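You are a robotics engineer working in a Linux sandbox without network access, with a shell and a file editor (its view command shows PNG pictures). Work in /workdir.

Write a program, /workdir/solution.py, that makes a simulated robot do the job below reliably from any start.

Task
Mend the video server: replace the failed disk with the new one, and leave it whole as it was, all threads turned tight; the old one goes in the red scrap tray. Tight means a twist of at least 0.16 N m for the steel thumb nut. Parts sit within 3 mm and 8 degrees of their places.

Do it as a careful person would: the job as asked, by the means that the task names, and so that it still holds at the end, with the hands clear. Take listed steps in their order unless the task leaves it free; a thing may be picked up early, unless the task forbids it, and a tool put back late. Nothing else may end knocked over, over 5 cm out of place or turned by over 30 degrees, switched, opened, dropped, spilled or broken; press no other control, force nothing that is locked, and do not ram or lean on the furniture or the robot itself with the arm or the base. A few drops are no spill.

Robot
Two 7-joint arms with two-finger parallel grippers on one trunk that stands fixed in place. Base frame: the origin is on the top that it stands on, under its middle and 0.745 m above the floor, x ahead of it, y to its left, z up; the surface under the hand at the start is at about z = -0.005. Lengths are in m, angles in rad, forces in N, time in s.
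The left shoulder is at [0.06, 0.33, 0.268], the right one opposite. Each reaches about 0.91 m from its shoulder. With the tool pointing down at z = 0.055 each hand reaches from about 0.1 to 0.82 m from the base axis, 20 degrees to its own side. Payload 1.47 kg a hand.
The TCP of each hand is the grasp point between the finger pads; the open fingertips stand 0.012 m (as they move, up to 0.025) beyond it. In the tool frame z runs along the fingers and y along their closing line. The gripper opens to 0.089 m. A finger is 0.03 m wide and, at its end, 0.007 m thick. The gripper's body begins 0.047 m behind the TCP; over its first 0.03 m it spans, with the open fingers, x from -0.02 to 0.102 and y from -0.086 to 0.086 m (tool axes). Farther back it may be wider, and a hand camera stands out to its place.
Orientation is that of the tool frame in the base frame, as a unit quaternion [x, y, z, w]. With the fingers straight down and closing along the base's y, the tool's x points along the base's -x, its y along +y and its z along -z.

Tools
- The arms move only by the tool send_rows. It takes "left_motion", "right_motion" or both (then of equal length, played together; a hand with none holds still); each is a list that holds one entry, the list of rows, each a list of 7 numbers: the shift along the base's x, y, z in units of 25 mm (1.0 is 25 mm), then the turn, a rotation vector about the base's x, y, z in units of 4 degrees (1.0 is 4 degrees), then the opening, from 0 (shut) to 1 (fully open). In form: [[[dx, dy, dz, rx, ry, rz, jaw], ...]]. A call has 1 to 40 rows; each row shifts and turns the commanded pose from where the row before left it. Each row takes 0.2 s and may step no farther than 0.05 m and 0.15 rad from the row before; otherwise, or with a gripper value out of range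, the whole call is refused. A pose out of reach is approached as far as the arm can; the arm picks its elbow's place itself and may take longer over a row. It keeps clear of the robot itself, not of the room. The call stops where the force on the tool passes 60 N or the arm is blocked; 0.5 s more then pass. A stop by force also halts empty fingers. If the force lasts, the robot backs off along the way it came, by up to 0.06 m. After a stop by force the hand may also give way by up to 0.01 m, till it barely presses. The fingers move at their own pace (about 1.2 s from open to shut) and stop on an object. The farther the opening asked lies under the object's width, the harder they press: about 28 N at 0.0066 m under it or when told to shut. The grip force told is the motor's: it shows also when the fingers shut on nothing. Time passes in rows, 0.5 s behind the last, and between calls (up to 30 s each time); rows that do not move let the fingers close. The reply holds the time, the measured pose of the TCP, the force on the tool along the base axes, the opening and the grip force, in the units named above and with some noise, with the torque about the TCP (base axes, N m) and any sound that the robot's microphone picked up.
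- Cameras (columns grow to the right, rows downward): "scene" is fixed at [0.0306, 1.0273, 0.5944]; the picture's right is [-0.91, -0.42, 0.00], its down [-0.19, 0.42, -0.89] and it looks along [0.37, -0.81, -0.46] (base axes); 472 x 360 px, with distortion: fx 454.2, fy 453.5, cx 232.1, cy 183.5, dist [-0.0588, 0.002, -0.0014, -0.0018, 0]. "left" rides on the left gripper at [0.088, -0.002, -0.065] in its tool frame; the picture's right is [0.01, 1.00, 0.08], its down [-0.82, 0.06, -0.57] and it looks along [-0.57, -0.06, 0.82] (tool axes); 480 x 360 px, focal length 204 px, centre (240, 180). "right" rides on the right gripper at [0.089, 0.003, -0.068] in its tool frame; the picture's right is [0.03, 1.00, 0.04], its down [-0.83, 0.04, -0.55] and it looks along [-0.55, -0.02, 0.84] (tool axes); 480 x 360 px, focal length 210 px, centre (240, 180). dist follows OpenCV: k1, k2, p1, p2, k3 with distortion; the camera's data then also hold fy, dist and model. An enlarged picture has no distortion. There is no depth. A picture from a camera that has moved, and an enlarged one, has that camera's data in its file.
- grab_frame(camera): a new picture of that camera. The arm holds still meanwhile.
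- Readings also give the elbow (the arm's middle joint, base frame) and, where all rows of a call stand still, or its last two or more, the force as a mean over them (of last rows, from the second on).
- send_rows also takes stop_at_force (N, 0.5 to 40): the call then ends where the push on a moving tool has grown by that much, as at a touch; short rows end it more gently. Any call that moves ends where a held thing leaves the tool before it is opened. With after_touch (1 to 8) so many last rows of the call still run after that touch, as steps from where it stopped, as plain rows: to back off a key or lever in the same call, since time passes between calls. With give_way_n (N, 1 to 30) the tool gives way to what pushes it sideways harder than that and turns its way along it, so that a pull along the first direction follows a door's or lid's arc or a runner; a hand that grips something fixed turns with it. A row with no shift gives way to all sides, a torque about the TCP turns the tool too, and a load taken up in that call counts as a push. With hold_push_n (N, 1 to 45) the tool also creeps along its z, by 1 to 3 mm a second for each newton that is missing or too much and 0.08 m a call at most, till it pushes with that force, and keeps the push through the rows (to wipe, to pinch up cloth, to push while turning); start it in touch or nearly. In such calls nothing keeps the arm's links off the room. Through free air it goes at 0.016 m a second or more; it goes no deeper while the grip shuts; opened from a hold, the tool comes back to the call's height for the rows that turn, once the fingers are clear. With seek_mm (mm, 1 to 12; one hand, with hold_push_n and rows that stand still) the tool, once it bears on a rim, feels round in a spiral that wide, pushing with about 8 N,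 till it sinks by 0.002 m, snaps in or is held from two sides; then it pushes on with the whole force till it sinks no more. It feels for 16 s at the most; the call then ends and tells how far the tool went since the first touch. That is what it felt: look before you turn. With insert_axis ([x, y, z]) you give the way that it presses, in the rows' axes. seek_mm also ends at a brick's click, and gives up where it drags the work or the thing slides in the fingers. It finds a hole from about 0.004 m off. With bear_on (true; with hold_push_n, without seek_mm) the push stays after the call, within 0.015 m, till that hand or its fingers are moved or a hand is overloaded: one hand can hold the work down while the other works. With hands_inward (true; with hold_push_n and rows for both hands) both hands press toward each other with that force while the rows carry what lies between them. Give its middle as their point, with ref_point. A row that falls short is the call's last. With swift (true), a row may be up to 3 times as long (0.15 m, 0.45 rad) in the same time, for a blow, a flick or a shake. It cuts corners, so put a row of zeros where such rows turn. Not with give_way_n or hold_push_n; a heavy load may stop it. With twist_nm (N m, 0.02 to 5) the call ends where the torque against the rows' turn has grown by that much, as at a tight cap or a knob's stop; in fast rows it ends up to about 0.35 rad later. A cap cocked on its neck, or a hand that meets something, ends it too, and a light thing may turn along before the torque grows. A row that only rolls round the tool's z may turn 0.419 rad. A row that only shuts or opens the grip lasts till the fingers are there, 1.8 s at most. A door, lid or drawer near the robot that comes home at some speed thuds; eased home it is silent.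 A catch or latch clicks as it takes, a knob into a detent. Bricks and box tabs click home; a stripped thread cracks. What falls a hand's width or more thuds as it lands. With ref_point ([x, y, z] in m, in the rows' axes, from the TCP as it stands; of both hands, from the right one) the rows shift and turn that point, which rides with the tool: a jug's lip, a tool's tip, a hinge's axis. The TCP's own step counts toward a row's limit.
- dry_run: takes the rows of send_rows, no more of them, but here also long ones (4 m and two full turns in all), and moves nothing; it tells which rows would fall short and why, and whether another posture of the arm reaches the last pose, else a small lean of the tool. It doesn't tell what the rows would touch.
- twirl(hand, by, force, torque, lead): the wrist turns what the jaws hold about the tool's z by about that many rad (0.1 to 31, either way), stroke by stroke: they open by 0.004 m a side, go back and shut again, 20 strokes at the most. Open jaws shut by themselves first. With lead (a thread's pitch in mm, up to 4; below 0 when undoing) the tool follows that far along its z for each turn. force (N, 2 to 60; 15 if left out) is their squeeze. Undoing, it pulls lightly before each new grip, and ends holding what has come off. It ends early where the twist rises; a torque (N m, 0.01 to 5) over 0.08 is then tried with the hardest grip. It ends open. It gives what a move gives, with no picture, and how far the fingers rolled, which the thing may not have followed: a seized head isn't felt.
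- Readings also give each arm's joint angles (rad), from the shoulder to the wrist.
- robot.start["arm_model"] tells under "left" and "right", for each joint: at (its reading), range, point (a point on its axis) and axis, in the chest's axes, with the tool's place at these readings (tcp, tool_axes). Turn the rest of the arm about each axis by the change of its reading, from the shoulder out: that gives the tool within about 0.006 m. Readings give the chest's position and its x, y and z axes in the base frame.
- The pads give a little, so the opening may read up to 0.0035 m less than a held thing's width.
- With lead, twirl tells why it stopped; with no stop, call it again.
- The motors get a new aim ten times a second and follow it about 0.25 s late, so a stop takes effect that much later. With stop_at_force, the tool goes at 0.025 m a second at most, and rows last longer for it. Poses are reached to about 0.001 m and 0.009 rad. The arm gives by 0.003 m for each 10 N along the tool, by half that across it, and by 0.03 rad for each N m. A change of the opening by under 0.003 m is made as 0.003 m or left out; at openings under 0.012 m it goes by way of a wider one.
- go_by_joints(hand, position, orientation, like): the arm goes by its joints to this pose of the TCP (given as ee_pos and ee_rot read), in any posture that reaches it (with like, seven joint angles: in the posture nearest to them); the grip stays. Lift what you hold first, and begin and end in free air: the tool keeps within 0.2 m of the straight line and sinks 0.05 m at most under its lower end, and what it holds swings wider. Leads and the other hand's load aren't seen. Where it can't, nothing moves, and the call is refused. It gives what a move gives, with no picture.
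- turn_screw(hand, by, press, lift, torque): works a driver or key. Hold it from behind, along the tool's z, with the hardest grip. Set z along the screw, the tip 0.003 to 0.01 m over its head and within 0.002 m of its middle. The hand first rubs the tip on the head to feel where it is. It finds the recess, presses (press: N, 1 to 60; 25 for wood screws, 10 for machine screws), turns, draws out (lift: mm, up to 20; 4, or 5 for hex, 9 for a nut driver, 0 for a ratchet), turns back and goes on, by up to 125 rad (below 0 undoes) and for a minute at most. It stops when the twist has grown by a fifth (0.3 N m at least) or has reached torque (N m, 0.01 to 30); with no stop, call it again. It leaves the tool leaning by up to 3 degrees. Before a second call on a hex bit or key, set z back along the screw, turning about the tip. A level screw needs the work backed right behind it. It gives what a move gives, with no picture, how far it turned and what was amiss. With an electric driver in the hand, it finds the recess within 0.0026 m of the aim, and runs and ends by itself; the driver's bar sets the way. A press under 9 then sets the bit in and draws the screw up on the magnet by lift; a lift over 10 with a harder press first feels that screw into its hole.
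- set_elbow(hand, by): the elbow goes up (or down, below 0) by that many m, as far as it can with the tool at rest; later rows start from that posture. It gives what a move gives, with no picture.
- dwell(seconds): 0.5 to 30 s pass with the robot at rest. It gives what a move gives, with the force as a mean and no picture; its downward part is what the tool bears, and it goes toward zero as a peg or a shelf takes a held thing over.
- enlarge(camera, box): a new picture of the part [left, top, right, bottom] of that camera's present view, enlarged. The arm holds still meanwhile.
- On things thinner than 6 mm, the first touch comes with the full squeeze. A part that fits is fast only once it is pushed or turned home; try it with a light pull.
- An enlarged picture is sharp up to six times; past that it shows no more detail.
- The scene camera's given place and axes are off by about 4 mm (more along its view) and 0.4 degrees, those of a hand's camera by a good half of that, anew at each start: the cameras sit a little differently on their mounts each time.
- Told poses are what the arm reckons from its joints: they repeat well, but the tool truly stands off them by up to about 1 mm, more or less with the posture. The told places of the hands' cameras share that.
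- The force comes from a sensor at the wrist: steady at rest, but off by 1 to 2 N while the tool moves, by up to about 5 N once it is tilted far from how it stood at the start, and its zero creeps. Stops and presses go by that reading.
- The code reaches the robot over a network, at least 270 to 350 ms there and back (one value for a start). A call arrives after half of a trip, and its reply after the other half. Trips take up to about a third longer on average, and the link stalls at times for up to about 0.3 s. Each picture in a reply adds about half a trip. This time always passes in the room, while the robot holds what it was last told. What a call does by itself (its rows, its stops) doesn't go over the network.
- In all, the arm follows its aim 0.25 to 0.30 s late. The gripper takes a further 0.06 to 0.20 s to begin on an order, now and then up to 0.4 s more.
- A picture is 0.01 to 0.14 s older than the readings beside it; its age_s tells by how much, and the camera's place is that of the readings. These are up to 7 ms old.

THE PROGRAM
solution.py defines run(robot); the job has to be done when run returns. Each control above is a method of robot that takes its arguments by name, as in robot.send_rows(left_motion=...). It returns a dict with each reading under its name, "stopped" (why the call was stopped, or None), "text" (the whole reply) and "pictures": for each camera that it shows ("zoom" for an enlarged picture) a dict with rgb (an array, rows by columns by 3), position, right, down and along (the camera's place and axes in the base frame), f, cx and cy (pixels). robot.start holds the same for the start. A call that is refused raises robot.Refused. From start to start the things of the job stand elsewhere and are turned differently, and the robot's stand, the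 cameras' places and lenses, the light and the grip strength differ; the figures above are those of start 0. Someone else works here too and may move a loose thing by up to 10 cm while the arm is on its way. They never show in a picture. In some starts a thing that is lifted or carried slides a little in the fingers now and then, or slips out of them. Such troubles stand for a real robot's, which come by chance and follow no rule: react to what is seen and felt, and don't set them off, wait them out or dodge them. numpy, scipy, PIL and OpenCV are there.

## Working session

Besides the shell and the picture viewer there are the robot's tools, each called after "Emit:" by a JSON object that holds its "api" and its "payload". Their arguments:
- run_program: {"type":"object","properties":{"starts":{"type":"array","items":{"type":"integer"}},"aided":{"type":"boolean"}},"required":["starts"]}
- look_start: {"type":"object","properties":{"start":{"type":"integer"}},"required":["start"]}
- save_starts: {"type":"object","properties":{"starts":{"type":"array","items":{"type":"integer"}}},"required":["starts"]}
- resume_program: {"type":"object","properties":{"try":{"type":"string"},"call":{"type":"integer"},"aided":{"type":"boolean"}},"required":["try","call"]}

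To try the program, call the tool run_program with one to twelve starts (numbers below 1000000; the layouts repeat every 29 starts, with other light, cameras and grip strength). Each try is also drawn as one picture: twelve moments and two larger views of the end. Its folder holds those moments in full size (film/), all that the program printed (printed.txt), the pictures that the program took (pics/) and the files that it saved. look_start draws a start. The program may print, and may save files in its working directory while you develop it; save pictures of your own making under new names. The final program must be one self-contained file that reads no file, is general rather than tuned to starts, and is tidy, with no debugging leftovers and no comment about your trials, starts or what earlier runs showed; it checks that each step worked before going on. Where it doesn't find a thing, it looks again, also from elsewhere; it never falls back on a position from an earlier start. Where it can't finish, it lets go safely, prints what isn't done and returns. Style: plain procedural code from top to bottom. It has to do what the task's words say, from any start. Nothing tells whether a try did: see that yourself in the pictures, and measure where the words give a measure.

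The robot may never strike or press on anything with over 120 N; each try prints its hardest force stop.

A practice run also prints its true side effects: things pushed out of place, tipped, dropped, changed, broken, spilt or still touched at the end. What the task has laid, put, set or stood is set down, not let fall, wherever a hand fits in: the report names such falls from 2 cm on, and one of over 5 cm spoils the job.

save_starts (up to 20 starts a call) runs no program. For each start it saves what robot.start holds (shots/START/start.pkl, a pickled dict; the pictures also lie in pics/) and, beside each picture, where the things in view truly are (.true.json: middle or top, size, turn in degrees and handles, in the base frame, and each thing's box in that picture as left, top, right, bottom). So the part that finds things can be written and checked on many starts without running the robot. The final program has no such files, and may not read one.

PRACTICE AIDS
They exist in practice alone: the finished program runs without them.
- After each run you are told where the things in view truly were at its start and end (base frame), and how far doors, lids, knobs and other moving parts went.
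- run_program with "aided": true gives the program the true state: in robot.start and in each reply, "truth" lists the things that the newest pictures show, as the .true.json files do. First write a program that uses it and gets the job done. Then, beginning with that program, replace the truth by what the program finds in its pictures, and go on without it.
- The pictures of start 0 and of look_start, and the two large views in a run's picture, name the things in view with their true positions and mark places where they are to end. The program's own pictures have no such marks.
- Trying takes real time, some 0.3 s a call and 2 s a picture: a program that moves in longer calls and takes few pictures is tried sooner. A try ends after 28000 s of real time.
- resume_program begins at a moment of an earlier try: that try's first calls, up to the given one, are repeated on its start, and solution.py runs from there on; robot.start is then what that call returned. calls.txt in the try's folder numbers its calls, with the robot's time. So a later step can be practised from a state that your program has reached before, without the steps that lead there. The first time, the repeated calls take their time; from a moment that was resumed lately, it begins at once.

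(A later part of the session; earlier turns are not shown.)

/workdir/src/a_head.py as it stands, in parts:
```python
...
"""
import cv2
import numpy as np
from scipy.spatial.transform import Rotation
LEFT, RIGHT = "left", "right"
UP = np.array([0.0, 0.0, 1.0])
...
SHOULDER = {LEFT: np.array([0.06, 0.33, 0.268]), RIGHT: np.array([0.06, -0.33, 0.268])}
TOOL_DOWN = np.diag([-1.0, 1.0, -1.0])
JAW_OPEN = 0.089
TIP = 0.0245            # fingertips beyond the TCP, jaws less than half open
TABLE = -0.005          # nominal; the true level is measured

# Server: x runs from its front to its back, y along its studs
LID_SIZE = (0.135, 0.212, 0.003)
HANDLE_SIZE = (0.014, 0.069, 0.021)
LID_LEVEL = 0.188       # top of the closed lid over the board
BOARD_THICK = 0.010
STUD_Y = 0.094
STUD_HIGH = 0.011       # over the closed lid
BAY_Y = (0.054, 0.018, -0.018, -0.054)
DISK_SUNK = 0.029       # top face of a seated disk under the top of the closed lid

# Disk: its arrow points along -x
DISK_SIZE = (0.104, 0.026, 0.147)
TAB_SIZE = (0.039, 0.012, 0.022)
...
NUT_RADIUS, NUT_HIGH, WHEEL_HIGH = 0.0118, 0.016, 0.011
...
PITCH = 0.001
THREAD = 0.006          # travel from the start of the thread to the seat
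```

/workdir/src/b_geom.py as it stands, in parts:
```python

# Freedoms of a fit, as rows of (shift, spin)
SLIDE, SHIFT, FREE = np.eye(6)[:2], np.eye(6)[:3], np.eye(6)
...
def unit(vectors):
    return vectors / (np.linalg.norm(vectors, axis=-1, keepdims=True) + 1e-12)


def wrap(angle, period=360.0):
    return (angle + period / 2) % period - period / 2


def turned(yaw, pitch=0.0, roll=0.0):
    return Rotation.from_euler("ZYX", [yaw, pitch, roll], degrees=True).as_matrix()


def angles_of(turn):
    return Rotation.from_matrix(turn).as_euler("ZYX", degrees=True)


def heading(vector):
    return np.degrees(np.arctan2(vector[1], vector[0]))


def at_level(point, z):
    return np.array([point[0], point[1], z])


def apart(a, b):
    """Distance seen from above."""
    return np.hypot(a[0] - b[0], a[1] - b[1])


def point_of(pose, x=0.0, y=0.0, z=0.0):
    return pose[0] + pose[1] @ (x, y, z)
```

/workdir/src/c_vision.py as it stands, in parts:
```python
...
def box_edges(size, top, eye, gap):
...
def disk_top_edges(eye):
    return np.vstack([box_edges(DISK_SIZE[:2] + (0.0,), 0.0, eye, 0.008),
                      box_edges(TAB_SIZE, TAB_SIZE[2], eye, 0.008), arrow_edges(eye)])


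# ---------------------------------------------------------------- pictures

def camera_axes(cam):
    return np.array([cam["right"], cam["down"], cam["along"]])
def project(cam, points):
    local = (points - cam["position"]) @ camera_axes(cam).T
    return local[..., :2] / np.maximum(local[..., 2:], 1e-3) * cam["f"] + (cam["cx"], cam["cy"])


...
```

View /workdir/start0/pics/000_right.png

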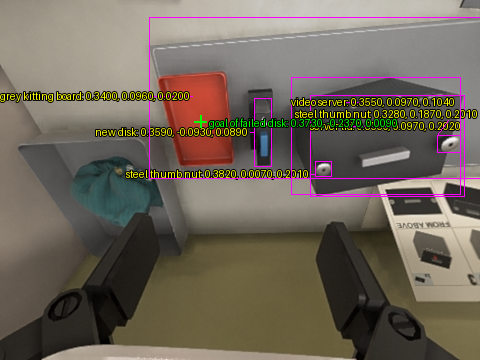

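```bash
cd /workdir && grep -h 'stopped in' runs/0*/calls.txt | head -2 | cut -c1-400; 
python3 - <<'E'
import re
s=open('src/a_head.py').read()
s=s.replace('import cv2\n','from functools import partial\nfrom types import SimpleNamespace\n\nimport cv2\n',1)
s=s.replace("TABLE = -0.005          # nominal; the true level is measured\n","TABLE = -0.005          # in the base frame, until the true level is felt\n")
s=s.replace("# Freedoms of a fit","""# Heights of the TCP
NUT_GRIP = 0.013        # over a nut's top
LID_GRIP = 0.028        # over the lid's top
DISK_GRIP = 0.028       # over a disk's top face
CLEAR = 0.255           # passes over the closed server
HIGH = 0.39             # passes over the open server with a disk

# Freedoms of a fit""")
open('src/a_head.py','w').write(s)
E
cat > src/d_arm.py <<'E'


# ---------------------------------------------------------------- arms
# An arm's turn is that of its hand: x away from the camera, y the closing line, z toward the wrist.

class Trouble(Exception):
    """A step did not work."""


def make_arm(robot, name):
    arm = SimpleNamespace(robot=robot, name=name, side=1 if name == LEFT else -1, jaw=JAW_OPEN, holds=None,
                          board=TABLE + BOARD_THICK, camera_fix=np.zeros(3))
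    read(arm, robot.start)
    cam = robot.start["pictures"][name]
    arm.mount = dict(cam, position=(cam["position"] - arm.board * UP - arm.position) @ arm.turn,
                     **{axis: cam[axis] @ arm.turn for axis in ("right", "down", "along")})
    return arm


def read(arm, reply):
    arm.position = reply[arm.name + "_ee_pos"] - arm.board * UP
    arm.turn = Rotation.from_quat(reply[arm.name + "_ee_rot"]).as_matrix() @ TOOL_DOWN
    arm.force = np.array(reply[arm.name + "_wrist_force"])
    arm.twist = reply[arm.name + "_ft_torque"][2]
    arm.width = reply[arm.name + "_grip_width"]
    arm.stopped, arm.text = reply["stopped"], reply["text"]
    by_joint = bearing(arm, arm.position) + 180 + arm.side * np.degrees(reply[arm.name + "_joint angles"][6])
    arm.yaw = by_joint + wrap(angles_of(arm.turn)[0] - by_joint)


def bearing(arm, spot):
    return heading(spot - SHOULDER[arm.name])


def wrist_angle(arm, spot, yaw):
    """How far the wrist stands from the middle of its range."""
    return wrap(yaw - bearing(arm, spot) - 180)


def yaw_for(arm, spot, wrist):
    return bearing(arm, spot) + 180 + wrist


def easy_yaw(arm, spot, yaw):
    return yaw_for(arm, spot, np.clip(wrist_angle(arm, spot, yaw), -SWING, SWING))


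def row(jaw, shift=(0, 0, 0), spin=(0, 0, 0)):
    return [*(float(s) / 0.025 for s in shift), *(float(s) / 4 for s in spin), jaw / JAW_OPEN]


def play(arm, rows, **options):
    for first in range(0, len(rows), 40):
        read(arm, arm.robot.send_rows(**{arm.name + "_motion": [rows[first:first + 40]]}, **options))
        if arm.stopped:
            break
    arm.jaw = rows[-1][6] * JAW_OPEN
    if arm.holds and arm.width < 0.005:
        lost, arm.holds = arm.holds, None
        raise Trouble(f"the {lost} slipped out of the fingers")


def move(arm, position, turn=None, jaw=None, speed=0.2, within=0.003):
    """Go straight to a pose through free air, turning the way that the wrist's range allows."""
    turn = arm.turn if turn is None else turn
    jaw = arm.jaw if jaw is None else jaw
    end = angles_of(turn)
    end[0] = yaw_for(arm, position, wrist_angle(arm, position, end[0]))
    for _ in range(4):
        start, shift = np.array([arm.yaw, *angles_of(arm.turn)[1:]]), position - arm.position
        count = int(max(np.linalg.norm(shift) / (0.2 * speed), np.abs(end - start).sum() / 8)) + 1
        turns = Rotation.from_euler("ZYX", np.linspace(start, end, count + 1), degrees=True)
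        play(arm, [row(jaw, shift / count, spin) for spin in (turns[1:] * turns[:-1].inv()).as_rotvec(degrees=True)])
        miss = max(np.linalg.norm(position - arm.position), 0.1 * Rotation.from_matrix(turn @ arm.turn.T).magnitude())
        if arm.stopped or miss < within:
            break
    if arm.stopped or miss > 0.005:
        raise Trouble(f"the {arm.name} hand did not get where it was sent")


def set_jaw(arm, jaw):
    play(arm, [row(jaw)])


def rise(arm, level, speed=0.1):
    if level > arm.position[2]:
        move(arm, at_level(arm.position, level), speed=speed)


def travel(arm, position, yaw, jaw=None, within=0.003):
    """Go to a spot over the top of everything."""
    if apart(position, arm.position) > 0.03 or abs(wrap(yaw - arm.yaw)) > 20:
        rise(arm, CLEAR - 0.005, speed=0.2)
        if position[2] < CLEAR - 0.02:
            move(arm, at_level(position, CLEAR), turned(yaw), jaw)
    move(arm, position, turned(yaw), jaw, within=within)


def lower(arm, level, beyond=0.0, force=4.0):
    """Go down to a level and at most so far beyond it. Tells whether the hand met something."""
    way = arm.position[2] - level + beyond
    slow = np.clip(way, 0, beyond + 0.004) if beyond else 0.0
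    rows = []
    for length, step in ((way - slow, 0.005), (slow, 0.0015)):
        count = int(np.ceil(length / step))
        rows += [row(arm.jaw, -length / count * UP) for _ in range(count)]
    if rows:
        play(arm, rows, stop_at_force=force)
    return bool(rows and arm.stopped)


def feel_level(arm, level, doubt=0.004):
    """Touch what lies under the shut fingers at about this level. Gives its true level."""
    start = arm.position[2]
    if not lower(arm, level + doubt + TIP, 2 * doubt + 0.004, force=3.0):
        raise Trouble("the fingers felt nothing where a surface should be")
    play(arm, [row(0, -0.002 * UP), row(0)])
    felt = arm.position[2] - TIP
    rise(arm, start)
    if abs(felt - level) > doubt:
        raise Trouble("the fingers felt a surface at the wrong level")
    return felt


def grasp(arm, name, spot, yaw, width, opening):
    move(arm, spot + 0.026 * UP, turned(yaw), opening, speed=0.1, within=0.0006)
    if abs(arm.width - opening) > 0.003:
        set_jaw(arm, opening)
    if lower(arm, spot[2], force=5.0):
        raise Trouble(f"the fingers met something on the way to the {name}")
    move(arm, spot, turned(yaw), within=0.0004)
    set_jaw(arm, 0)
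    if abs(arm.width - width) > 0.002:
        set_jaw(arm, opening)
        raise Trouble(f"the fingers did not close on the {name}")
    arm.holds = name


def let_go(arm, opening):
    arm.holds = None
    set_jaw(arm, opening)


def set_down(arm, level, opening):
    """Lower what the hand holds until it stands, expected with the TCP at this level."""
    if not lower(arm, level, 0.012, force=5.0) or arm.position[2] > level + 0.015:
        raise Trouble(f"the {arm.holds} did not come to stand where it should")
    play(arm, [row(0, -0.001 * UP)])
    let_go(arm, opening)


def bring(arm, held, goal):
    """Move the hand so that the thing now at the pose held comes to the pose goal."""
    swing = goal[1] @ held[1].T
    move(arm, goal[0] + swing @ (arm.position - held[0]), swing @ arm.turn, speed=0.05, within=0.0003)


def park(arm):
    rise(arm, CLEAR)
    spot = np.array([0.32, 0.07 + arm.side * 0.41, 0.33])
    move(arm, spot, turned(yaw_for(arm, spot, -arm.side * SWING)))


def picture(arm, centre=None, radius=np.inf):
    """A picture from the hand's camera, enlarged to the ball about centre if that is given."""
    size = np.array(arm.mount["rgb"].shape[1::-1])
    local = np.zeros(3) if centre is None else (centre - arm.position) @ arm.turn - arm.camera_fix
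    depth = max((local - arm.mount["position"]) @ arm.mount["along"], 1e-3)
    share = max(2 * arm.mount["f"] * radius / depth / size[1], 1 / 6)
    if share < 0.9:
        half = share * size / 2
        middle = np.clip(project(arm.mount, local), half, size - half)
        box = [int(round(value)) for value in (*(middle - half), *(middle + half))]
        cam = arm.robot.enlarge(camera=arm.name, box=box)["pictures"]["zoom"]
    else:
        cam = arm.robot.grab_frame(camera=arm.name)["pictures"][arm.name]
    return dict(cam, position=cam["position"] + arm.turn @ arm.camera_fix - arm.board * UP)
E
```

```text
(no output)
```

```bash
cd /workdir && python3 - <<'E'
s=open('src/a_head.py').read()
s=s.replace("TABLE = -0.005 ","SWING = 125.0           # of the wrist, either way from the middle of its range\nTABLE = -0.005 ")
s=s.replace("DISK_SUNK = 0.029       # top face of a seated disk under the top of the closed lid\n","DISK_SUNK = 0.029       # top face of a seated disk under the top of the closed lid\nSPARE_LEVEL = 0.147     # top face of the new disk in its holder\nTRAY_FLOOR, TRAY_RIM = 0.004, 0.034\n")
s=s.replace("THREAD = 0.006 ","TIGHT = 0.25            # N m\nTHREAD = 0.006 ")
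open('src/a_head.py','w').write(s)
s=open('src/c_vision.py').read()
s=s.replace('''

# ---------------------------------------------------------------- pictures''','''

def held_disk_edges(eye):
    edges = np.vstack([box_edges(DISK_SIZE, 0.0, eye, 0.002), box_edges(TAB_SIZE, TAB_SIZE[2], eye, 0.004)])
    upright = np.abs(edges[:, 5]) > 0.5
    return edges[(np.sign(eye[0]) * edges[:, 0] > 0.019) & (~upright | (np.arange(len(edges)) % 4 == 0))]


def open_server_edges(eye, bays=BAY_Y):
    disks = [disk_top_edges(eye - (0, y, -DISK_SUNK)) + (0, y, -DISK_SUNK, 0, 0, 0) for y in bays]
    return np.vstack([box_edges(LID_SIZE[:2] + (0.0,), -LID_SIZE[2], eye, 0.008)] + [disk[::2] for disk in disks])


def make_part(name, model, radius, period, least):
    """A part looks the same after a turn by its period, and counts as seen from the least support on."""
    return SimpleNamespace(name=name, model=model, radius=radius, period=period, least=least)


CLOSED_SERVER = make_part("server", closed_server_edges, 0.125, 180, 0.48)
OPEN_SERVER = make_part("server", open_server_edges, 0.125, 360, 0.45)
LID = make_part("lid", lid_edges, 0.125, 180, 0.45)
DISK = make_part("disk", disk_top_edges, 0.055, 360, 0.5)
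HELD_DISK = make_part("disk", held_disk_edges, 0.09, 180, 0.45)
NUT = make_part("nut", nut_top_edges, NUT_RADIUS, 0, 0.5)
STUD = make_part("stud", stud_edges, 0.008, 0, 0.5)


# ---------------------------------------------------------------- pictures''')
open('src/c_vision.py','w').write(s)
E
cat > src/e_find.py <<'E'


# ---------------------------------------------------------------- finding things

def candidates(cam, part, guess, reach, swing, freedoms=None):
    """The poses at which a picture shows the part within reach and swing of the guess, best first."""
    step = min(3.5 * np.linalg.norm(guess[0] - cam["position"]) / cam["f"], part.radius / 7)
    turn_step = 1.3 * np.degrees(step / part.radius)
    count = round(min(swing, part.period / 2) / turn_step)
    turns = [turned(turn_step * i) @ guess[1] for i in range(-count, count + 1)]
    if freedoms is None:
        freedoms = SLIDE_SPIN if part.period else SLIDE
    found = match(cam, part.model, guess[0], reach, step, turns, freedoms)
    return [pose for pose, support in found if support > part.least]


def sight(arm, part, guess, reach=0.012, swing=6, freedoms=None):
    """The part's pose near the guess as seen from where the hand is, or None."""
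    cam = picture(arm, guess[0], part.radius + reach)
    return next(iter(candidates(cam, part, guess, reach, swing, freedoms)), None)


def must_sight(arm, part, guess, **options):
    pose = sight(arm, part, guess, **options)
    if pose is None:
        raise Trouble(f"the {part.name} is not to be seen where it should be")
    return pose


def views(arm, around):
    """Pictures of the place about a spot, from one vantage after another, each with the spot it is aimed at."""
    for shift, yaw in (((0, 0, 0), 0), ((0, 0, 0), 180), ((0, 0.12, 0), 0), ((0, -0.12, 0), 0), ((0.12, 0, 0), 0)):
        spot = np.array([max(around[0], 0.34), around[1], 0.365]) + shift
        travel(arm, spot, easy_yaw(arm, spot, yaw), JAW_OPEN)
        yield picture(arm), at_level(spot, around[2])


def survey(arm, part, guess, swing=180):
    for cam, centre in views(arm, guess[0]):
        for pose in candidates(cam, part, (centre, guess[1]), 0.18, swing, SHIFT_SPIN):
            return at_level(pose[0], guess[0][2]), pose[1]
    raise Trouble(f"the {part.name} was not found")


def find(arm, part, guess, height, across):
    """Go over a part with the hand turned so far across it, and measure its pose; look round if it has gone."""
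    for _ in range(3):
        spot = guess[0] + height * UP
        travel(arm, spot, easy_yaw(arm, spot, angles_of(guess[1])[0] + across), JAW_OPEN)
        pose = sight(arm, part, guess, reach=0.02)
        if pose is not None:
            return pose
        guess = survey(arm, part, guess, swing=45)
    raise Trouble(f"the {part.name} was not found")


def colour_at(cam, points):
    pixels = (project(cam, points) - 0.5).astype(np.float32)
    return cv2.remap(cam["rgb"], pixels[..., 0], pixels[..., 1], cv2.INTER_LINEAR).astype(float)


def tab_warmth(cam, disk):
    """Near 1 for a red tab, near -1 for a blue one."""
    points = [[point_of(disk, x, y, TAB_SIZE[2]) for x in np.linspace(-0.014, 0.014, 9)] for y in (-0.002, 0, 0.002)]
    red, _, blue = np.median(colour_at(cam, np.array(points)), axis=(0, 1))
    return (red - blue) / (max(red, blue) + 10)


def tray_in(cam, centre, reach):
    """The pose of the red tray within reach of centre, its x along the long side, or None."""
    step = 0.003
    grid = np.arange(-reach, reach, step)
    offsets = np.dstack([*np.meshgrid(grid, grid), np.zeros((len(grid), len(grid)))])
    red, green, blue = colour_at(cam, at_level(centre, TRAY_RIM) + offsets).transpose(2, 0, 1)
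    mask = (red > 1.6 * np.maximum(green, blue) + 10) & (np.linalg.norm(offsets, axis=2) < reach)
    mask = cv2.morphologyEx(mask.astype(np.uint8), cv2.MORPH_OPEN, np.ones((3, 3)))
    _, labels = cv2.connectedComponents(cv2.dilate(mask, np.ones((9, 9))))
    sizes = np.bincount(labels[mask > 0], minlength=1)
    if sizes.max() * step ** 2 < 0.008:
        return None
    corners = cv2.boxPoints(cv2.minAreaRect(offsets[(labels == sizes.argmax()) & (mask > 0)][:, :2].astype(np.float32)))
    short, long = sorted((corners[1] - corners[0], corners[2] - corners[1]), key=np.linalg.norm)
    if not (0.09 < np.linalg.norm(short) < 0.21 and 0.15 < np.linalg.norm(long) < 0.31):
        return None
    return at_level(centre[:2] + corners.mean(0), TRAY_FLOOR), turned(wrap(heading(long), 180))


def find_tray(arm, around):
    for _ in range(3):
        tray = next(filter(None, (tray_in(cam, centre, 0.32) for cam, centre in views(arm, around))), None)
        if tray is None:
            break
        if apart(tray[0], around) < 0.04:
            return tray
        around = tray[0]
    raise Trouble("the red tray was not found")


def find_spare(arm, server):
    around = at_level(point_of(server, y=-0.2), SPARE_LEVEL)
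    for cam, centre in views(arm, around):
        for pose in candidates(cam, DISK, (centre, np.eye(3)), 0.09, 180, SHIFT_SPIN):
            if apart(pose[0], server[0]) > 0.1 and tab_warmth(cam, pose) < -0.2:
                return pose
    raise Trouble("the new disk was not found")


def calibrate(arm, scene):
    """Learn how the hand's camera truly sits from several views of one nut, and the true levels by touch."""
    scene.server = survey(arm, CLOSED_SERVER, scene.server, swing=45)
    nut = point_of(scene.server, 0, arm.side * STUD_Y, NUT_HIGH)
    seen, rows, values = [], [], []
    for wrist, ahead in ((-SWING, 0), (0, 0), (SWING, 0), (SWING, 0.06)):
        yaw = yaw_for(arm, nut, arm.side * wrist)
        travel(arm, at_level(point_of((nut, turned(yaw)), ahead), CLEAR), yaw, 0.06)
        cam = picture(arm, nut, 0.038)
        found = candidates(cam, NUT, (nut, np.eye(3)), 0.026, 0, SHIFT)
        if not found:
            raise Trouble("no nut is to be seen on the lid")
        seen.append(found[0][0])
        ray = unit(seen[-1] - cam["position"])
        across = np.eye(3) - np.outer(ray, ray)
        rows.append(across @ np.hstack([np.eye(3), -arm.turn]))
        values.append(across @ cam["position"])
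    nut = np.mean(seen[:3], axis=0)
    set_jaw(arm, 0)
    move(arm, at_level(nut, CLEAR))
    top = feel_level(arm, nut[2], doubt=0.012)
    solved = np.linalg.lstsq(np.vstack(rows + [np.eye(6)[2]]), np.concatenate(values + [[top]]), rcond=None)[0]
    misfit = np.abs(np.vstack(rows) @ solved - np.concatenate(values)).max()
    if misfit > 0.001:
        raise Trouble("the views of the nut do not agree")
    move(arm, at_level(point_of((solved[:3], scene.server[1]), 0.03, -arm.side * 0.035), CLEAR))
    error = feel_level(arm, top - NUT_HIGH, doubt=THREAD) - LID_LEVEL
    arm.camera_fix = arm.camera_fix + solved[3:]
    arm.board, arm.position = arm.board + error, arm.position - error * UP
E
cat > src/f_task.py <<'E'


# ---------------------------------------------------------------- nuts

def find_closed(arm, scene):
    scene.server = find(arm, LID, scene.server, 0.1, 90)
    return angles_of(scene.server[1])[0] + 90


def grasp_nut_on_stud(arm, scene, side, wrist):
    """Gives the force that the empty hand read there."""
    top = point_of(scene.server, 0, side * STUD_Y, NUT_HIGH + THREAD / 2)
    yaw = yaw_for(arm, top, wrist)
    travel(arm, at_level(top, CLEAR), yaw, 0.045)
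    nut = must_sight(arm, NUT, (top, np.eye(3)), freedoms=SHIFT)[0]
    tare = arm.force
    grasp(arm, "nut", nut + NUT_GRIP * UP, yaw, 2 * NUT_RADIUS, 0.04)
    return tare


def stroke(arm, way, tare, **options):
    """Take a new grip on the nut and turn it through the wrist's range: way 1 undoes it, -1 does it up."""
    back = yaw_for(arm, arm.position, -way * SWING) - arm.yaw
    count = int(abs(back) / 23) + 1
    rows = []
    if abs(back) > 10:
        ease = 0.0002 * at_level(arm.force - tare, 0)
        rows = [row(0.034), row(0.034, ease)] + [row(0.034, spin=back / count * UP)] * count + [row(0)]
    part = way * 2 * SWING / 11 * UP
    play(arm, rows + [row(0, part * PITCH / 360, part)] * 11, **options)


def lifts_free(arm, height, force):
    count = round(height / 0.0015)
    play(arm, [row(0, height / count * UP)] * count, stop_at_force=force)
    return not arm.stopped


def nut_rest(lid, side):
    """The top of a nut that is laid by on the lid."""
    return point_of(lid, side * 0.025, side * 0.06, NUT_HIGH)


def take_nut_off(arm, scene, side):
    yaw = find_closed(arm, scene)
    tare = grasp_nut_on_stud(arm, scene, side, -SWING)
    strokes = int(360 * THREAD / PITCH / (2 * SWING))
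    for count in range(strokes + 5):
        stroke(arm, 1, tare)
        if count >= strokes and lifts_free(arm, 0.012, 4.0):
            break
    else:
        raise Trouble("the nut does not come off")
    rest = nut_rest(scene.server, side) + NUT_GRIP * UP
    move(arm, arm.position, turned(yaw))
    move(arm, at_level(rest, arm.position[2]), speed=0.1)
    set_down(arm, rest[2], 0.04)


def set_nut_on(arm, scene, side):
    yaw = find_closed(arm, scene)
    rest = nut_rest(scene.server, side)
    travel(arm, at_level(rest, CLEAR), yaw, 0.045)
    nut = must_sight(arm, NUT, (rest, np.eye(3)), reach=0.02)[0]
    grasp(arm, "nut", nut + NUT_GRIP * UP, yaw, 2 * NUT_RADIUS, 0.04)
    stud = point_of(scene.server, 0, side * STUD_Y, STUD_HIGH)
    travel(arm, at_level(stud, CLEAR), yaw)
    stud = must_sight(arm, STUD, (stud, np.eye(3)), reach=0.006)[0]
    held = must_sight(arm, NUT, (arm.position - NUT_GRIP * UP, np.eye(3)), reach=0.008, freedoms=SHIFT)
    bring(arm, held, (stud + (NUT_HIGH + 0.003) * UP, np.eye(3)))
    level = arm.position[2] - 0.003 - STUD_HIGH + THREAD
    if not lower(arm, level, 0.006, force=3.0) or arm.position[2] > level + 0.003:
        raise Trouble("the nut did not go onto its stud")
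    let_go(arm, 0.04)


def screw_nut_tight(arm, scene, side):
    tare = grasp_nut_on_stud(arm, scene, side, SWING)
    seated = LID_LEVEL + NUT_HIGH + NUT_GRIP
    for _ in range(int(360 * (arm.position[2] - seated) / PITCH / (2 * SWING) - 0.5)):
        stroke(arm, -1, tare, twist_nm=TIGHT)
        if arm.stopped:
            break
    arm.holds = None
    for _ in range(4):
        read(arm, arm.robot.twirl(hand=arm.name, by=15.0, force=25.0, torque=TIGHT, lead=1000 * PITCH))
        if "rose to the torque" in arm.text:
            break
    else:
        raise Trouble("the nut does not get tight")
    set_jaw(arm, 0.04)
    rise(arm, CLEAR)
    set_jaw(arm, 0)
    if feel_level(arm, LID_LEVEL + NUT_HIGH, doubt=THREAD) > LID_LEVEL + NUT_HIGH + 0.001:
        raise Trouble("the nut is tight but does not sit on the lid")


# ---------------------------------------------------------------- lid

def grasp_lid(arm, lid):
    grasp(arm, "lid", point_of(lid, 0, -0.01, LID_GRIP), angles_of(lid[1])[0] + 90, HANDLE_SIZE[0], 0.04)
    if not lifts_free(arm, 0.015, 10.0):
        raise Trouble("the lid is stuck")
    rise(arm, CLEAR, speed=0.15)


def take_lid_off(arm, scene):
    yaw = find_closed(arm, scene)
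    grasp_lid(arm, scene.server)
    rest = np.array([max(scene.server[0][0], 0.335), scene.server[0][1] + 0.28, LID_SIZE[2]])
    scene.lid = rest, scene.server[1]
    spot = point_of(scene.lid, 0, -0.01, LID_GRIP)
    move(arm, at_level(spot, CLEAR), turned(yaw), speed=0.12)
    set_down(arm, spot[2], 0.04)
    park(arm)


def put_lid_on(arm, scene):
    yaw = angles_of(scene.server[1])[0] + 90
    studs = []
    for side in (-1, 1):
        stud = point_of(scene.server, 0, side * STUD_Y, STUD_HIGH)
        travel(arm, at_level(stud, CLEAR), yaw, 0.06)
        studs.append(must_sight(arm, STUD, (stud, np.eye(3)), reach=0.008)[0])
    scene.server = at_level(np.mean(studs, axis=0), LID_LEVEL), turned(heading(studs[1] - studs[0]) - 90)
    scene.lid = find(arm, LID, scene.lid, 0.1, 90)
    grasp_lid(arm, scene.lid)
    move(arm, at_level(point_of(scene.server, 0, -0.01), CLEAR), turned(yaw), speed=0.12)
    held = must_sight(arm, LID, (at_level(scene.server[0], CLEAR - LID_GRIP), scene.server[1]), freedoms=FREE)
    bring(arm, held, (scene.server[0] + 0.02 * UP, scene.server[1]))
    level = arm.position[2] - 0.02
    if not lower(arm, level, 0.008, force=5.0) or arm.position[2] > level + 0.003:
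        raise Trouble("the lid did not go over the studs")
    let_go(arm, 0.04)


# ---------------------------------------------------------------- disks

def bay_pose(server, y):
    return point_of(server, 0, y, -DISK_SUNK), server[1]


def grip_yaw(arm, *poses):
    """Which of the two ways round, 0 or 180, leaves the wrist most room at all of these poses."""
    return min((0, 180), key=lambda way: max(abs(wrist_angle(arm, spot, angles_of(turn)[0] + way))
                                             for spot, turn in poses))


def feel_tab(arm, disk, yaw):
    travel(arm, at_level(disk[0], CLEAR - 0.02), yaw)
    set_jaw(arm, 0)
    return feel_level(arm, disk[0][2] + TAB_SIZE[2], doubt=0.008)


def scrap_failed_disk(arm, scene):
    scene.tray = find_tray(arm, point_of(scene.server, y=-0.34))
    scene.server = find(arm, OPEN_SERVER, scene.server, 0.1, 0)
    cam = picture(arm, bay_pose(scene.server, 0)[0], 0.07)
    warmth, scene.bay = max((tab_warmth(cam, bay_pose(scene.server, y)), y) for y in BAY_Y)
    if warmth < 0.2:
        raise Trouble("no disk is marked as failed")
    disk = bay_pose(scene.server, scene.bay)
    way = grip_yaw(arm, disk, scene.tray)
    yaw = angles_of(disk[1])[0] + way
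    scene.tab_level = feel_tab(arm, disk, yaw)
    grasp(arm, "failed disk", disk[0] + DISK_GRIP * UP, yaw, TAB_SIZE[1], 0.021)
    if not lifts_free(arm, 0.03, 40.0):
        raise Trouble("the failed disk is stuck")
    rise(arm, HIGH)
    move(arm, at_level(scene.tray[0], HIGH), turned(way) @ scene.tray[1], speed=0.15)
    set_down(arm, TRAY_FLOOR + DISK_SIZE[2] + DISK_GRIP, 0.04)


def fit_new_disk(arm, scene):
    spare = find_spare(arm, scene.server)
    for _ in range(2):
        spot = at_level(spare[0], CLEAR)
        travel(arm, spot, easy_yaw(arm, spot, 270 + wrap(angles_of(spare[1])[0], 180)), JAW_OPEN)
        spare = must_sight(arm, DISK, (at_level(spare[0], SPARE_LEVEL), spare[1]), swing=180)
        break
    bay = bay_pose(scene.server, scene.bay)
    way = grip_yaw(arm, spare, bay)
    yaw = angles_of(spare[1])[0] + way
    travel(arm, at_level(spare[0], CLEAR), yaw, 0.03)
    grasp(arm, "new disk", spare[0] + DISK_GRIP * UP, yaw, TAB_SIZE[1], 0.03)
    rise(arm, HIGH)
    move(arm, at_level(bay[0], HIGH), turned(way) @ bay[1], speed=0.15)
    others = [y for y in BAY_Y if abs(y - scene.bay) > 0.05]
    rest = make_part("server", partial(open_server_edges, bays=others), 0.125, 360, 0.4)
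    scene.server = must_sight(arm, rest, scene.server)
    bay = bay_pose(scene.server, scene.bay)
    held = must_sight(arm, HELD_DISK, (arm.position - DISK_GRIP * UP, bay[1]), reach=0.006, swing=0, freedoms=FREE)
    bring(arm, held, (bay[0] + (DISK_SIZE[2] + 0.03) * UP, bay[1]))
    level = arm.position[2] - DISK_SIZE[2] - 0.03
    if not lower(arm, level, 0.012, force=12.0) or arm.position[2] > level + 0.012:
        raise Trouble("the new disk did not go into its bay")
    play(arm, [row(0)] * 12, hold_push_n=45)
    let_go(arm, 0.021)
    rise(arm, CLEAR - 0.02)
    if feel_tab(arm, bay, arm.yaw) > scene.tab_level + 0.0006:
        raise Trouble("the new disk is not home")
    park(arm)


# ---------------------------------------------------------------- the job

def prepare(left, right):
    for arm in (left, right):
        move(arm, at_level(arm.position, min(arm.position[2], 0.365)))
    park(left)


def run(robot):
    left, right = make_arm(robot, LEFT), make_arm(robot, RIGHT)
    scene = SimpleNamespace(server=(np.array([0.35, 0.08, LID_LEVEL]), np.eye(3)))
    steps = [
        ("making room", prepare, left, right),
        ("gauging the right hand", calibrate, right, scene),
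        ("parking the right hand", park, right),
        ("gauging the left hand", calibrate, left, scene),
        ("taking off the left nut", take_nut_off, left, scene, 1),
        ("taking off the right nut", take_nut_off, left, scene, -1),
        ("taking off the lid", take_lid_off, left, scene),
        ("scrapping the failed disk", scrap_failed_disk, right, scene),
        ("fitting the new disk", fit_new_disk, right, scene),
        ("putting on the lid", put_lid_on, left, scene),
        ("setting on the right nut", set_nut_on, left, scene, -1),
        ("tightening the right nut", screw_nut_tight, left, scene, -1),
        ("setting on the left nut", set_nut_on, left, scene, 1),
        ("tightening the left nut", screw_nut_tight, left, scene, 1),
        ("clearing the hands", park, left),
    ]
    for index, (name, step, *things) in enumerate(steps):
        try:
            step(*things)
        except Trouble as trouble:
            print(f"{name}: {trouble}")
            return
    print("done")
E
cat > dev/tail.py <<'E'


# ---- development logging
import sys as _sys, time as _time, traceback as _tb
_LOG = open("log.txt", "w"); _ST = {"t": 0, "n": 0, "truth": []}
def _log(*a):
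    print(f"{_ST['n']:3d} {_ST['t']:4.0f}", *a, file=_LOG, flush=True)
def _mm(v): return "(" + ",".join(f"{1000*x:.1f}" for x in v) + ")"
def _f1(v, n=1): return "(" + ",".join(f"{x:.{n}f}" for x in v) + ")"
def _chain():
    f = _sys._getframe(2); out = []
    while f and f.f_code.co_name != "run":
        n = f.f_code.co_name
        if not n.startswith(("_", "<")) and n not in ("play",): out.append(n)
        f = f.f_back
    return out
class _Spy:
    def __init__(s, r): s._r = r
    def __getattr__(s, k):
        v = getattr(s._r, k)
        if k in ("start", "Refused") or not callable(v): return v
        def _call(**kw):
            r = v(**kw); _ST["n"] += 1
            if "time_s" in r: _ST["t"] = r["time_s"]
            if r.get("truth") and k in ("grab_frame", "enlarge"):
                _ST["truth"] = r["truth"]
                for t in r["truth"]:
                    if "centre" in t and t["name"] in ("video server", "server lid", "new disk", "failed disk", "steel thumb nut"):
                        _log("  TRUTH", t["name"], t["centre"], t.get("yaw"), t.get("tilt"))
            return r
        return _call
_read = read
def read(arm, reply):
    _read(arm, reply)
    ex = [l[:90] for l in reply["text"].split("\n") if not l.startswith(("chest", "right_", "left_", "time", "stops so")) and "joints allow" not in l]
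    ex = ["STOP" + e.split("row")[1][:3] if "changed by as much" in e else e for e in ex]
    _log("M", arm.name[0], "<".join(_chain()[:2]), _mm(arm.position), _f1([arm.yaw, *angles_of(arm.turn)[1:]]), "F" + _f1(arm.force), f"T{arm.twist:.2f} w{1000*arm.width:.1f}", "|".join(ex) if _ST["n"] else "")
_match = match
def match(cam, model, centre, *a, **k):
    t = _time.process_time(); found = _match(cam, model, centre, *a, **k)
    p = found[0][0]
    _log("V", getattr(model, "__name__", "partial"), _mm(p[0]), "d" + _mm(p[0] - centre), _f1(angles_of(p[1])), _f1([f[1] for f in found], 2), f"{_time.process_time()-t:.1f}s")
    return found
def _spy(name):
    fn = globals()[name]
    def _wrapped(*a, **k):
        out = fn(*a, **k)
        if name == "calibrate": _log("R calibrate", a[0].name, _mm(a[0].camera_fix), f"board {1000*a[0].board:.1f}")
        elif isinstance(out, tuple) and len(out) == 2 and getattr(out[1], "shape", 0) == (3, 3): _log("R", name, _mm(out[0]), _f1(angles_of(out[1])))
        elif isinstance(out, float): _log("R", name, f"{out:.4f}")
        else: _log("R", name, out)
        return out
    globals()[name] = _wrapped
for _n in ("calibrate", "feel_level", "tray_in", "tab_warmth"): _spy(_n)
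def _init(self, *a):
    Exception.__init__(self, *a); _log("X TROUBLE", *a)
Trouble.__init__ = _init
_run = run
def run(robot):
    try:
        _run(_Spy(robot))
    except Exception:
        _log("X CRASH", _tb.format_exc()); print(_tb.format_exc()[-600:])
E
cat > dev/build.sh <<'E'
#!/bin/sh
cd /workdir
if [ "$1" = final ]; then cat src/*.py > solution.py; else cat src/*.py dev/tail.py $1 > solution.py; fi
python3 -c "import ast;ast.parse(open('solution.py').read())" && wc -l solution.py
python3 -m pyflakes solution.py 2>/dev/null
E
sh dev/build.sh; nproc; free -g | head -2
```

```text
892 solution.py
2
               total        used        free      shared  buff/cache   available
Mem:               3           0           3           0           0           3
```

Emit:
{"api": "run_program", "payload": {"starts": [4,5,6,7], "aided": true}}

```text
start 4: the program ran to its end; ended at 2 s after 2 calls; force stops 0; side effects: none; picture: runs/014_start4/film.png
truly, at the start (base frame, m): server lid middle [0.346, 0.146, 0.205], turned -78.0 degrees; new disk middle [0.348, -0.03, 0.093], turned 94.0 degrees; steel thumb nut middle [0.327, 0.238, 0.204], turned -78.0 degrees; steel thumb nut middle [0.365, 0.054, 0.204], turned -78.0 degrees; red scrap tray top [0.364, -0.17, 0.012], turned 97.0 degrees; video server middle [0.346, 0.146, 0.108], turned -78.0 degrees; grey kitting board middle [0.336, 0.159, 0.023], turned -86.0 degrees; red scrap tray middle [0.364, -0.17, 0.025], turned 97.0 degrees; teal t-shirt middle [0.56, -0.432, 0.043], its own corners (two of the hem, then the upper outer ends) [[0.568, -0.561, 0.004], [0.536, -0.422, 0.004], [0.693, -0.523, 0.003], [0.504, -0.512, 0.003]], the middle of its top edge [0.583,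 -0.298, 0.007], 13% lying open; server leaflet middle [0.604, 0.478, 0.131], turned -84.0 degrees
truly, at the end (base frame, m): server lid middle [0.346, 0.146, 0.205], turned -78.0 degrees; new disk middle [0.348, -0.03, 0.093], turned 94.0 degrees; steel thumb nut middle [0.327, 0.238, 0.204], turned -78.0 degrees; steel thumb nut middle [0.365, 0.054, 0.204], turned -78.0 degrees; red scrap tray top [0.364, -0.17, 0.012], turned 97.0 degrees; video server middle [0.346, 0.146, 0.108], turned -78.0 degrees; grey kitting board middle [0.336, 0.159, 0.023], turned -86.0 degrees; red scrap tray middle [0.364, -0.17, 0.025], turned 97.0 degrees; teal t-shirt middle [0.56, -0.432, 0.043], its own corners (two of the hem, then the upper outer ends) [[0.568, -0.561, 0.004], [0.536, -0.422, 0.004], [0.693, -0.523, 0.003], [0.504, -0.512, 0.003]], the middle of its top edge [0.583, -0.298, 0.007], 13% lying open; server leaflet middle [0.604, 0.478, 0.131], turned -84.0 degrees; grey tote middle [0.581, -0.431, 0.044], turned 4.0 degrees
Traceback (most recent call last):
  File "solution.py", line 890, in run
    _run(_Spy(robot))
    ~~~~^^^^^^^^^^^^^
  File "solution.py", line 825, in run
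    step(*things)
    ~~~~^^^^^^^^^
  File "solution.py", line 800, in prepare
    park(left)
    ~~~~^^^^^^
  File "solution.py", line 436, in park
    rise(arm, CLEAR)
              ^^^^^
NameError: name 'CLEAR' is not defined

start 5: the program ran to its end; ended at 2 s after 2 calls; force stops 0; side effects: none; picture: runs/014_start5/film.png
truly, at the start (base frame, m): server lid middle [0.39, 0.124, 0.197], turned -94.0 degrees; new disk middle [0.388, -0.044, 0.085], turned 94.0 degrees; steel thumb nut middle [0.396, 0.218, 0.196], turned -94.0 degrees; steel thumb nut middle [0.384, 0.03, 0.196], turned -94.0 degrees; red scrap tray top [0.398, -0.162, 0.004], turned 91.0 degrees; video server middle [0.39, 0.124, 0.1], turned -94.0 degrees; red scrap tray middle [0.398, -0.162, 0.017], turned 91.0 degrees; grey kitting board middle [0.375, 0.146, 0.015], turned -86.0 degrees; green kitting board middle [0.56, 0.158, 0.73], turned -86.0 degrees
truly, at the end (base frame, m): server lid middle [0.39, 0.124, 0.197], turned -94.0 degrees; new disk middle [0.388, -0.044, 0.085], turned 94.0 degrees; steel thumb nut middle [0.396, 0.218, 0.196], turned -94.0 degrees; steel thumb nut middle [0.384, 0.03, 0.196], turned -94.0 degrees; red scrap tray top [0.398, -0.162, 0.004], turned 91.0 degrees; video server middle [0.39, 0.124, 0.1], turned -94.0 degrees; red scrap tray middle [0.398, -0.162, 0.017], turned 91.0 degrees; grey kitting board middle [0.375, 0.146, 0.015], turned -86.0 degrees; green kitting board middle [0.56, 0.158, 0.73], turned -86.0 degrees
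Traceback (most recent call last):
  File "solution.py", line 890, in run
    _run(_Spy(robot))
    ~~~~^^^^^^^^^^^^^
  File "solution.py", line 825, in run
    step(*things)
    ~~~~^^^^^^^^^
  File "solution.py", line 800, in prepare
    park(left)
    ~~~~^^^^^^
  File "solution.py", line 436, in park
    rise(arm, CLEAR)
              ^^^^^
NameError: name 'CLEAR' is not defined

start 6: the program ran to its end; ended at 3 s after 2 calls; force stops 0; side effects: none; picture: runs/014_start6/film.png
truly, at the start (base frame, m): server lid middle [0.361, 0.06, 0.202], turned -96.0 degrees; new disk middle [0.347, -0.102, 0.09], turned 87.0 degrees; steel thumb nut middle [0.37, 0.153, 0.201], turned -96.0 degrees; steel thumb nut middle [0.352, -0.034, 0.201], turned -96.0 degrees; red scrap tray top [0.346, -0.246, 0.009], turned 92.0 degrees; video server middle [0.361, 0.06, 0.105], turned -96.0 degrees
truly, at the end (base frame, m): server lid middle [0.361, 0.06, 0.202], turned -96.0 degrees; new disk middle [0.347, -0.102, 0.09], turned 87.0 degrees; steel thumb nut middle [0.37, 0.153, 0.201], turned -96.0 degrees; steel thumb nut middle [0.352, -0.034, 0.201], turned -96.0 degrees; red scrap tray top [0.346, -0.246, 0.009], turned 92.0 degrees; video server middle [0.361, 0.06, 0.105], turned -96.0 degrees; red scrap tray middle [0.346, -0.246, 0.022], turned 92.0 degrees; grey kitting board middle [0.356, 0.088, 0.02], turned -93.0 degrees
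Traceback (most recent call last):
  File "solution.py", line 890, in run
    _run(_Spy(robot))
    ~~~~^^^^^^^^^^^^^
  File "solution.py", line 825, in run
    step(*things)
    ~~~~^^^^^^^^^
  File "solution.py", line 800, in prepare
    park(left)
    ~~~~^^^^^^
  File "solution.py", line 436, in park
    rise(arm, CLEAR)
              ^^^^^
NameError: name 'CLEAR' is not defined

start 7: the program ran to its end; ended at 2 s after 2 calls; force stops 0; side effects: none; picture: runs/014_start7/film.png
truly, at the start (base frame, m): server lid middle [0.327, -0.014, 0.201], turned -97.0 degrees; new disk middle [0.314, -0.192, 0.088], turned 87.0 degrees; steel thumb nut middle [0.338, 0.079, 0.2], turned -97.0 degrees; steel thumb nut middle [0.316, -0.108, 0.2], turned -97.0 degrees; red scrap tray top [0.312, -0.345, 0.008], turned 89.0 degrees; video server middle [0.327, -0.014, 0.103], turned -97.0 degrees; grey kitting board middle [0.324, -0.002, 0.019], turned -93.0 degrees; red scrap tray middle [0.312, -0.345, 0.021], turned 89.0 degrees; green kitting board middle [0.509, -0.013, 0.733], turned -93.0 degrees; terminal block middle [0.421, 0.193, 0.746], turned -93.0 degrees; steel power box middle [0.509, -0.013, 0.771], turned -93.0 degrees; terminal block middle [0.423, 0.23, 0.746], turned -93.0 degrees; server leaflet middle [0.632, 0.333, 0.126], turned -96.0 degrees; terminal block middle [0.425, 0.267, 0.746], turned -93.0 degrees
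truly, at the end (base frame, m): server lid middle [0.327, -0.014, 0.201], turned -97.0 degrees; new disk middle [0.314, -0.192, 0.088], turned 87.0 degrees; steel thumb nut middle [0.338, 0.079, 0.2], turned -97.0 degrees; steel thumb nut middle [0.316, -0.108, 0.2], turned -97.0 degrees; red scrap tray top [0.312, -0.345, 0.008], turned 89.0 degrees; video server middle [0.327, -0.014, 0.103], turned -97.0 degrees; grey kitting board middle [0.324, -0.002, 0.019], turned -93.0 degrees; red scrap tray middle [0.312, -0.345, 0.021], turned 89.0 degrees; green kitting board middle [0.509, -0.013, 0.733], turned -93.0 degrees; terminal block middle [0.421, 0.193, 0.746], turned -93.0 degrees; steel power box middle [0.509, -0.013, 0.771], turned -93.0 degrees; terminal block middle [0.423, 0.23, 0.746], turned -93.0 degrees; server leaflet middle [0.632, 0.333, 0.126], turned -96.0 degrees; terminal block middle [0.425, 0.267, 0.746], turned -93.0 degrees
Traceback (most recent call last):
  File "solution.py", line 890, in run
    _run(_Spy(robot))
    ~~~~^^^^^^^^^^^^^
  File "solution.py", line 825, in run
    step(*things)
    ~~~~^^^^^^^^^
  File "solution.py", line 800, in prepare
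    park(left)
    ~~~~^^^^^^
  File "solution.py", line 436, in park
    rise(arm, CLEAR)
              ^^^^^
NameError: name 'CLEAR' is not defined
```

```bash
cd /workdir && cat >> src/a_head.py <<'E'

# Heights of the TCP; levels count from the top of the board under the server
NUT_GRIP = 0.013        # over a nut's top
LID_GRIP = 0.028        # over the lid's top
DISK_GRIP = 0.028       # over a disk's top face
CLEAR = 0.255           # passes over the closed server
HIGH = 0.39             # passes over the open server with a disk
E
cat > dev/lint.py <<'E'
import dis,builtins,ast,sys,types
s=open('solution.py').read(); G={}; exec(compile(s,'solution.py','exec'),G)
used=set()
def walk(c):
    for i in dis.get_instructions(c):
        if i.opname in('LOAD_GLOBAL','LOAD_NAME'):
            used.add(i.argval)
            if i.argval not in G and not hasattr(builtins,i.argval) and i.argval!='__name__': print('UNDEFINED',i.argval,c.co_name)
    for k in c.co_consts:
        if isinstance(k,types.CodeType): walk(k)
walk(compile(s,'s','exec'))
print('unused:',[k for k in G if k not in used and not k.startswith('_') and k!='run'])
print('long lines:',[i+1 for i,l in enumerate(s.split('# ---- development')[0].split('\n')) if len(l)>120])
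E
sed -i 's/python3 -m pyflakes.*/python3 dev\/lint.py/' dev/build.sh; sh dev/build.sh
```

```text
899 solution.py
unused: ['WHEEL_HIGH', 'COLLAR_RADIUS', 'on_level']
long lines: []
```

Emit:
{"api": "run_program", "payload": {"starts": [6], "aided": true}}

```text
start 6: the program ran to its end; ended at 523 s after 230 calls; force stops 0; side effects: nvr nut1 was dropped, not set down; picture: runs/015_start6/film.png
truly, at the start (base frame, m): server lid middle [0.361, 0.06, 0.202], turned -96.0 degrees; new disk middle [0.347, -0.102, 0.09], turned 87.0 degrees; steel thumb nut middle [0.37, 0.153, 0.201], turned -96.0 degrees; steel thumb nut middle [0.352, -0.034, 0.201], turned -96.0 degrees; red scrap tray top [0.346, -0.246, 0.009], turned 92.0 degrees; video server middle [0.361, 0.06, 0.105], turned -96.0 degrees
truly, at the end (base frame, m): server lid middle [0.362, 0.059, 0.202], turned -96.0 degrees; steel thumb nut middle [0.393, 0.116, 0.201], turned 166.0 degrees; steel thumb nut middle [0.363, -0.099, 0.017], turned -39.0 degrees; failed disk middle [0.346, -0.246, 0.093], turned -88.0 degrees; red scrap tray top [0.346, -0.245, 0.009], turned 92.0 degrees; video server middle [0.361, 0.06, 0.105], turned -96.0 degrees; grey kitting board middle [0.356, 0.088, 0.02], turned -93.0 degrees; red scrap tray middle [0.346, -0.245, 0.022], turned 92.0 degrees; teal t-shirt middle [0.511, -0.526, 0.04], its own corners (two of the hem, then the upper outer ends) [[0.504, -0.655, 0.001], [0.488, -0.513, 0.001], [0.632, -0.631, 0.001], [0.446, -0.599, 0.0]], the middle of its top edge [0.549, -0.395, 0.004], 13% lying open; grey tote middle [0.531, -0.527, 0.043], turned -3.0 degrees
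tightening the right nut: the nut is not to be seen where it should be
```

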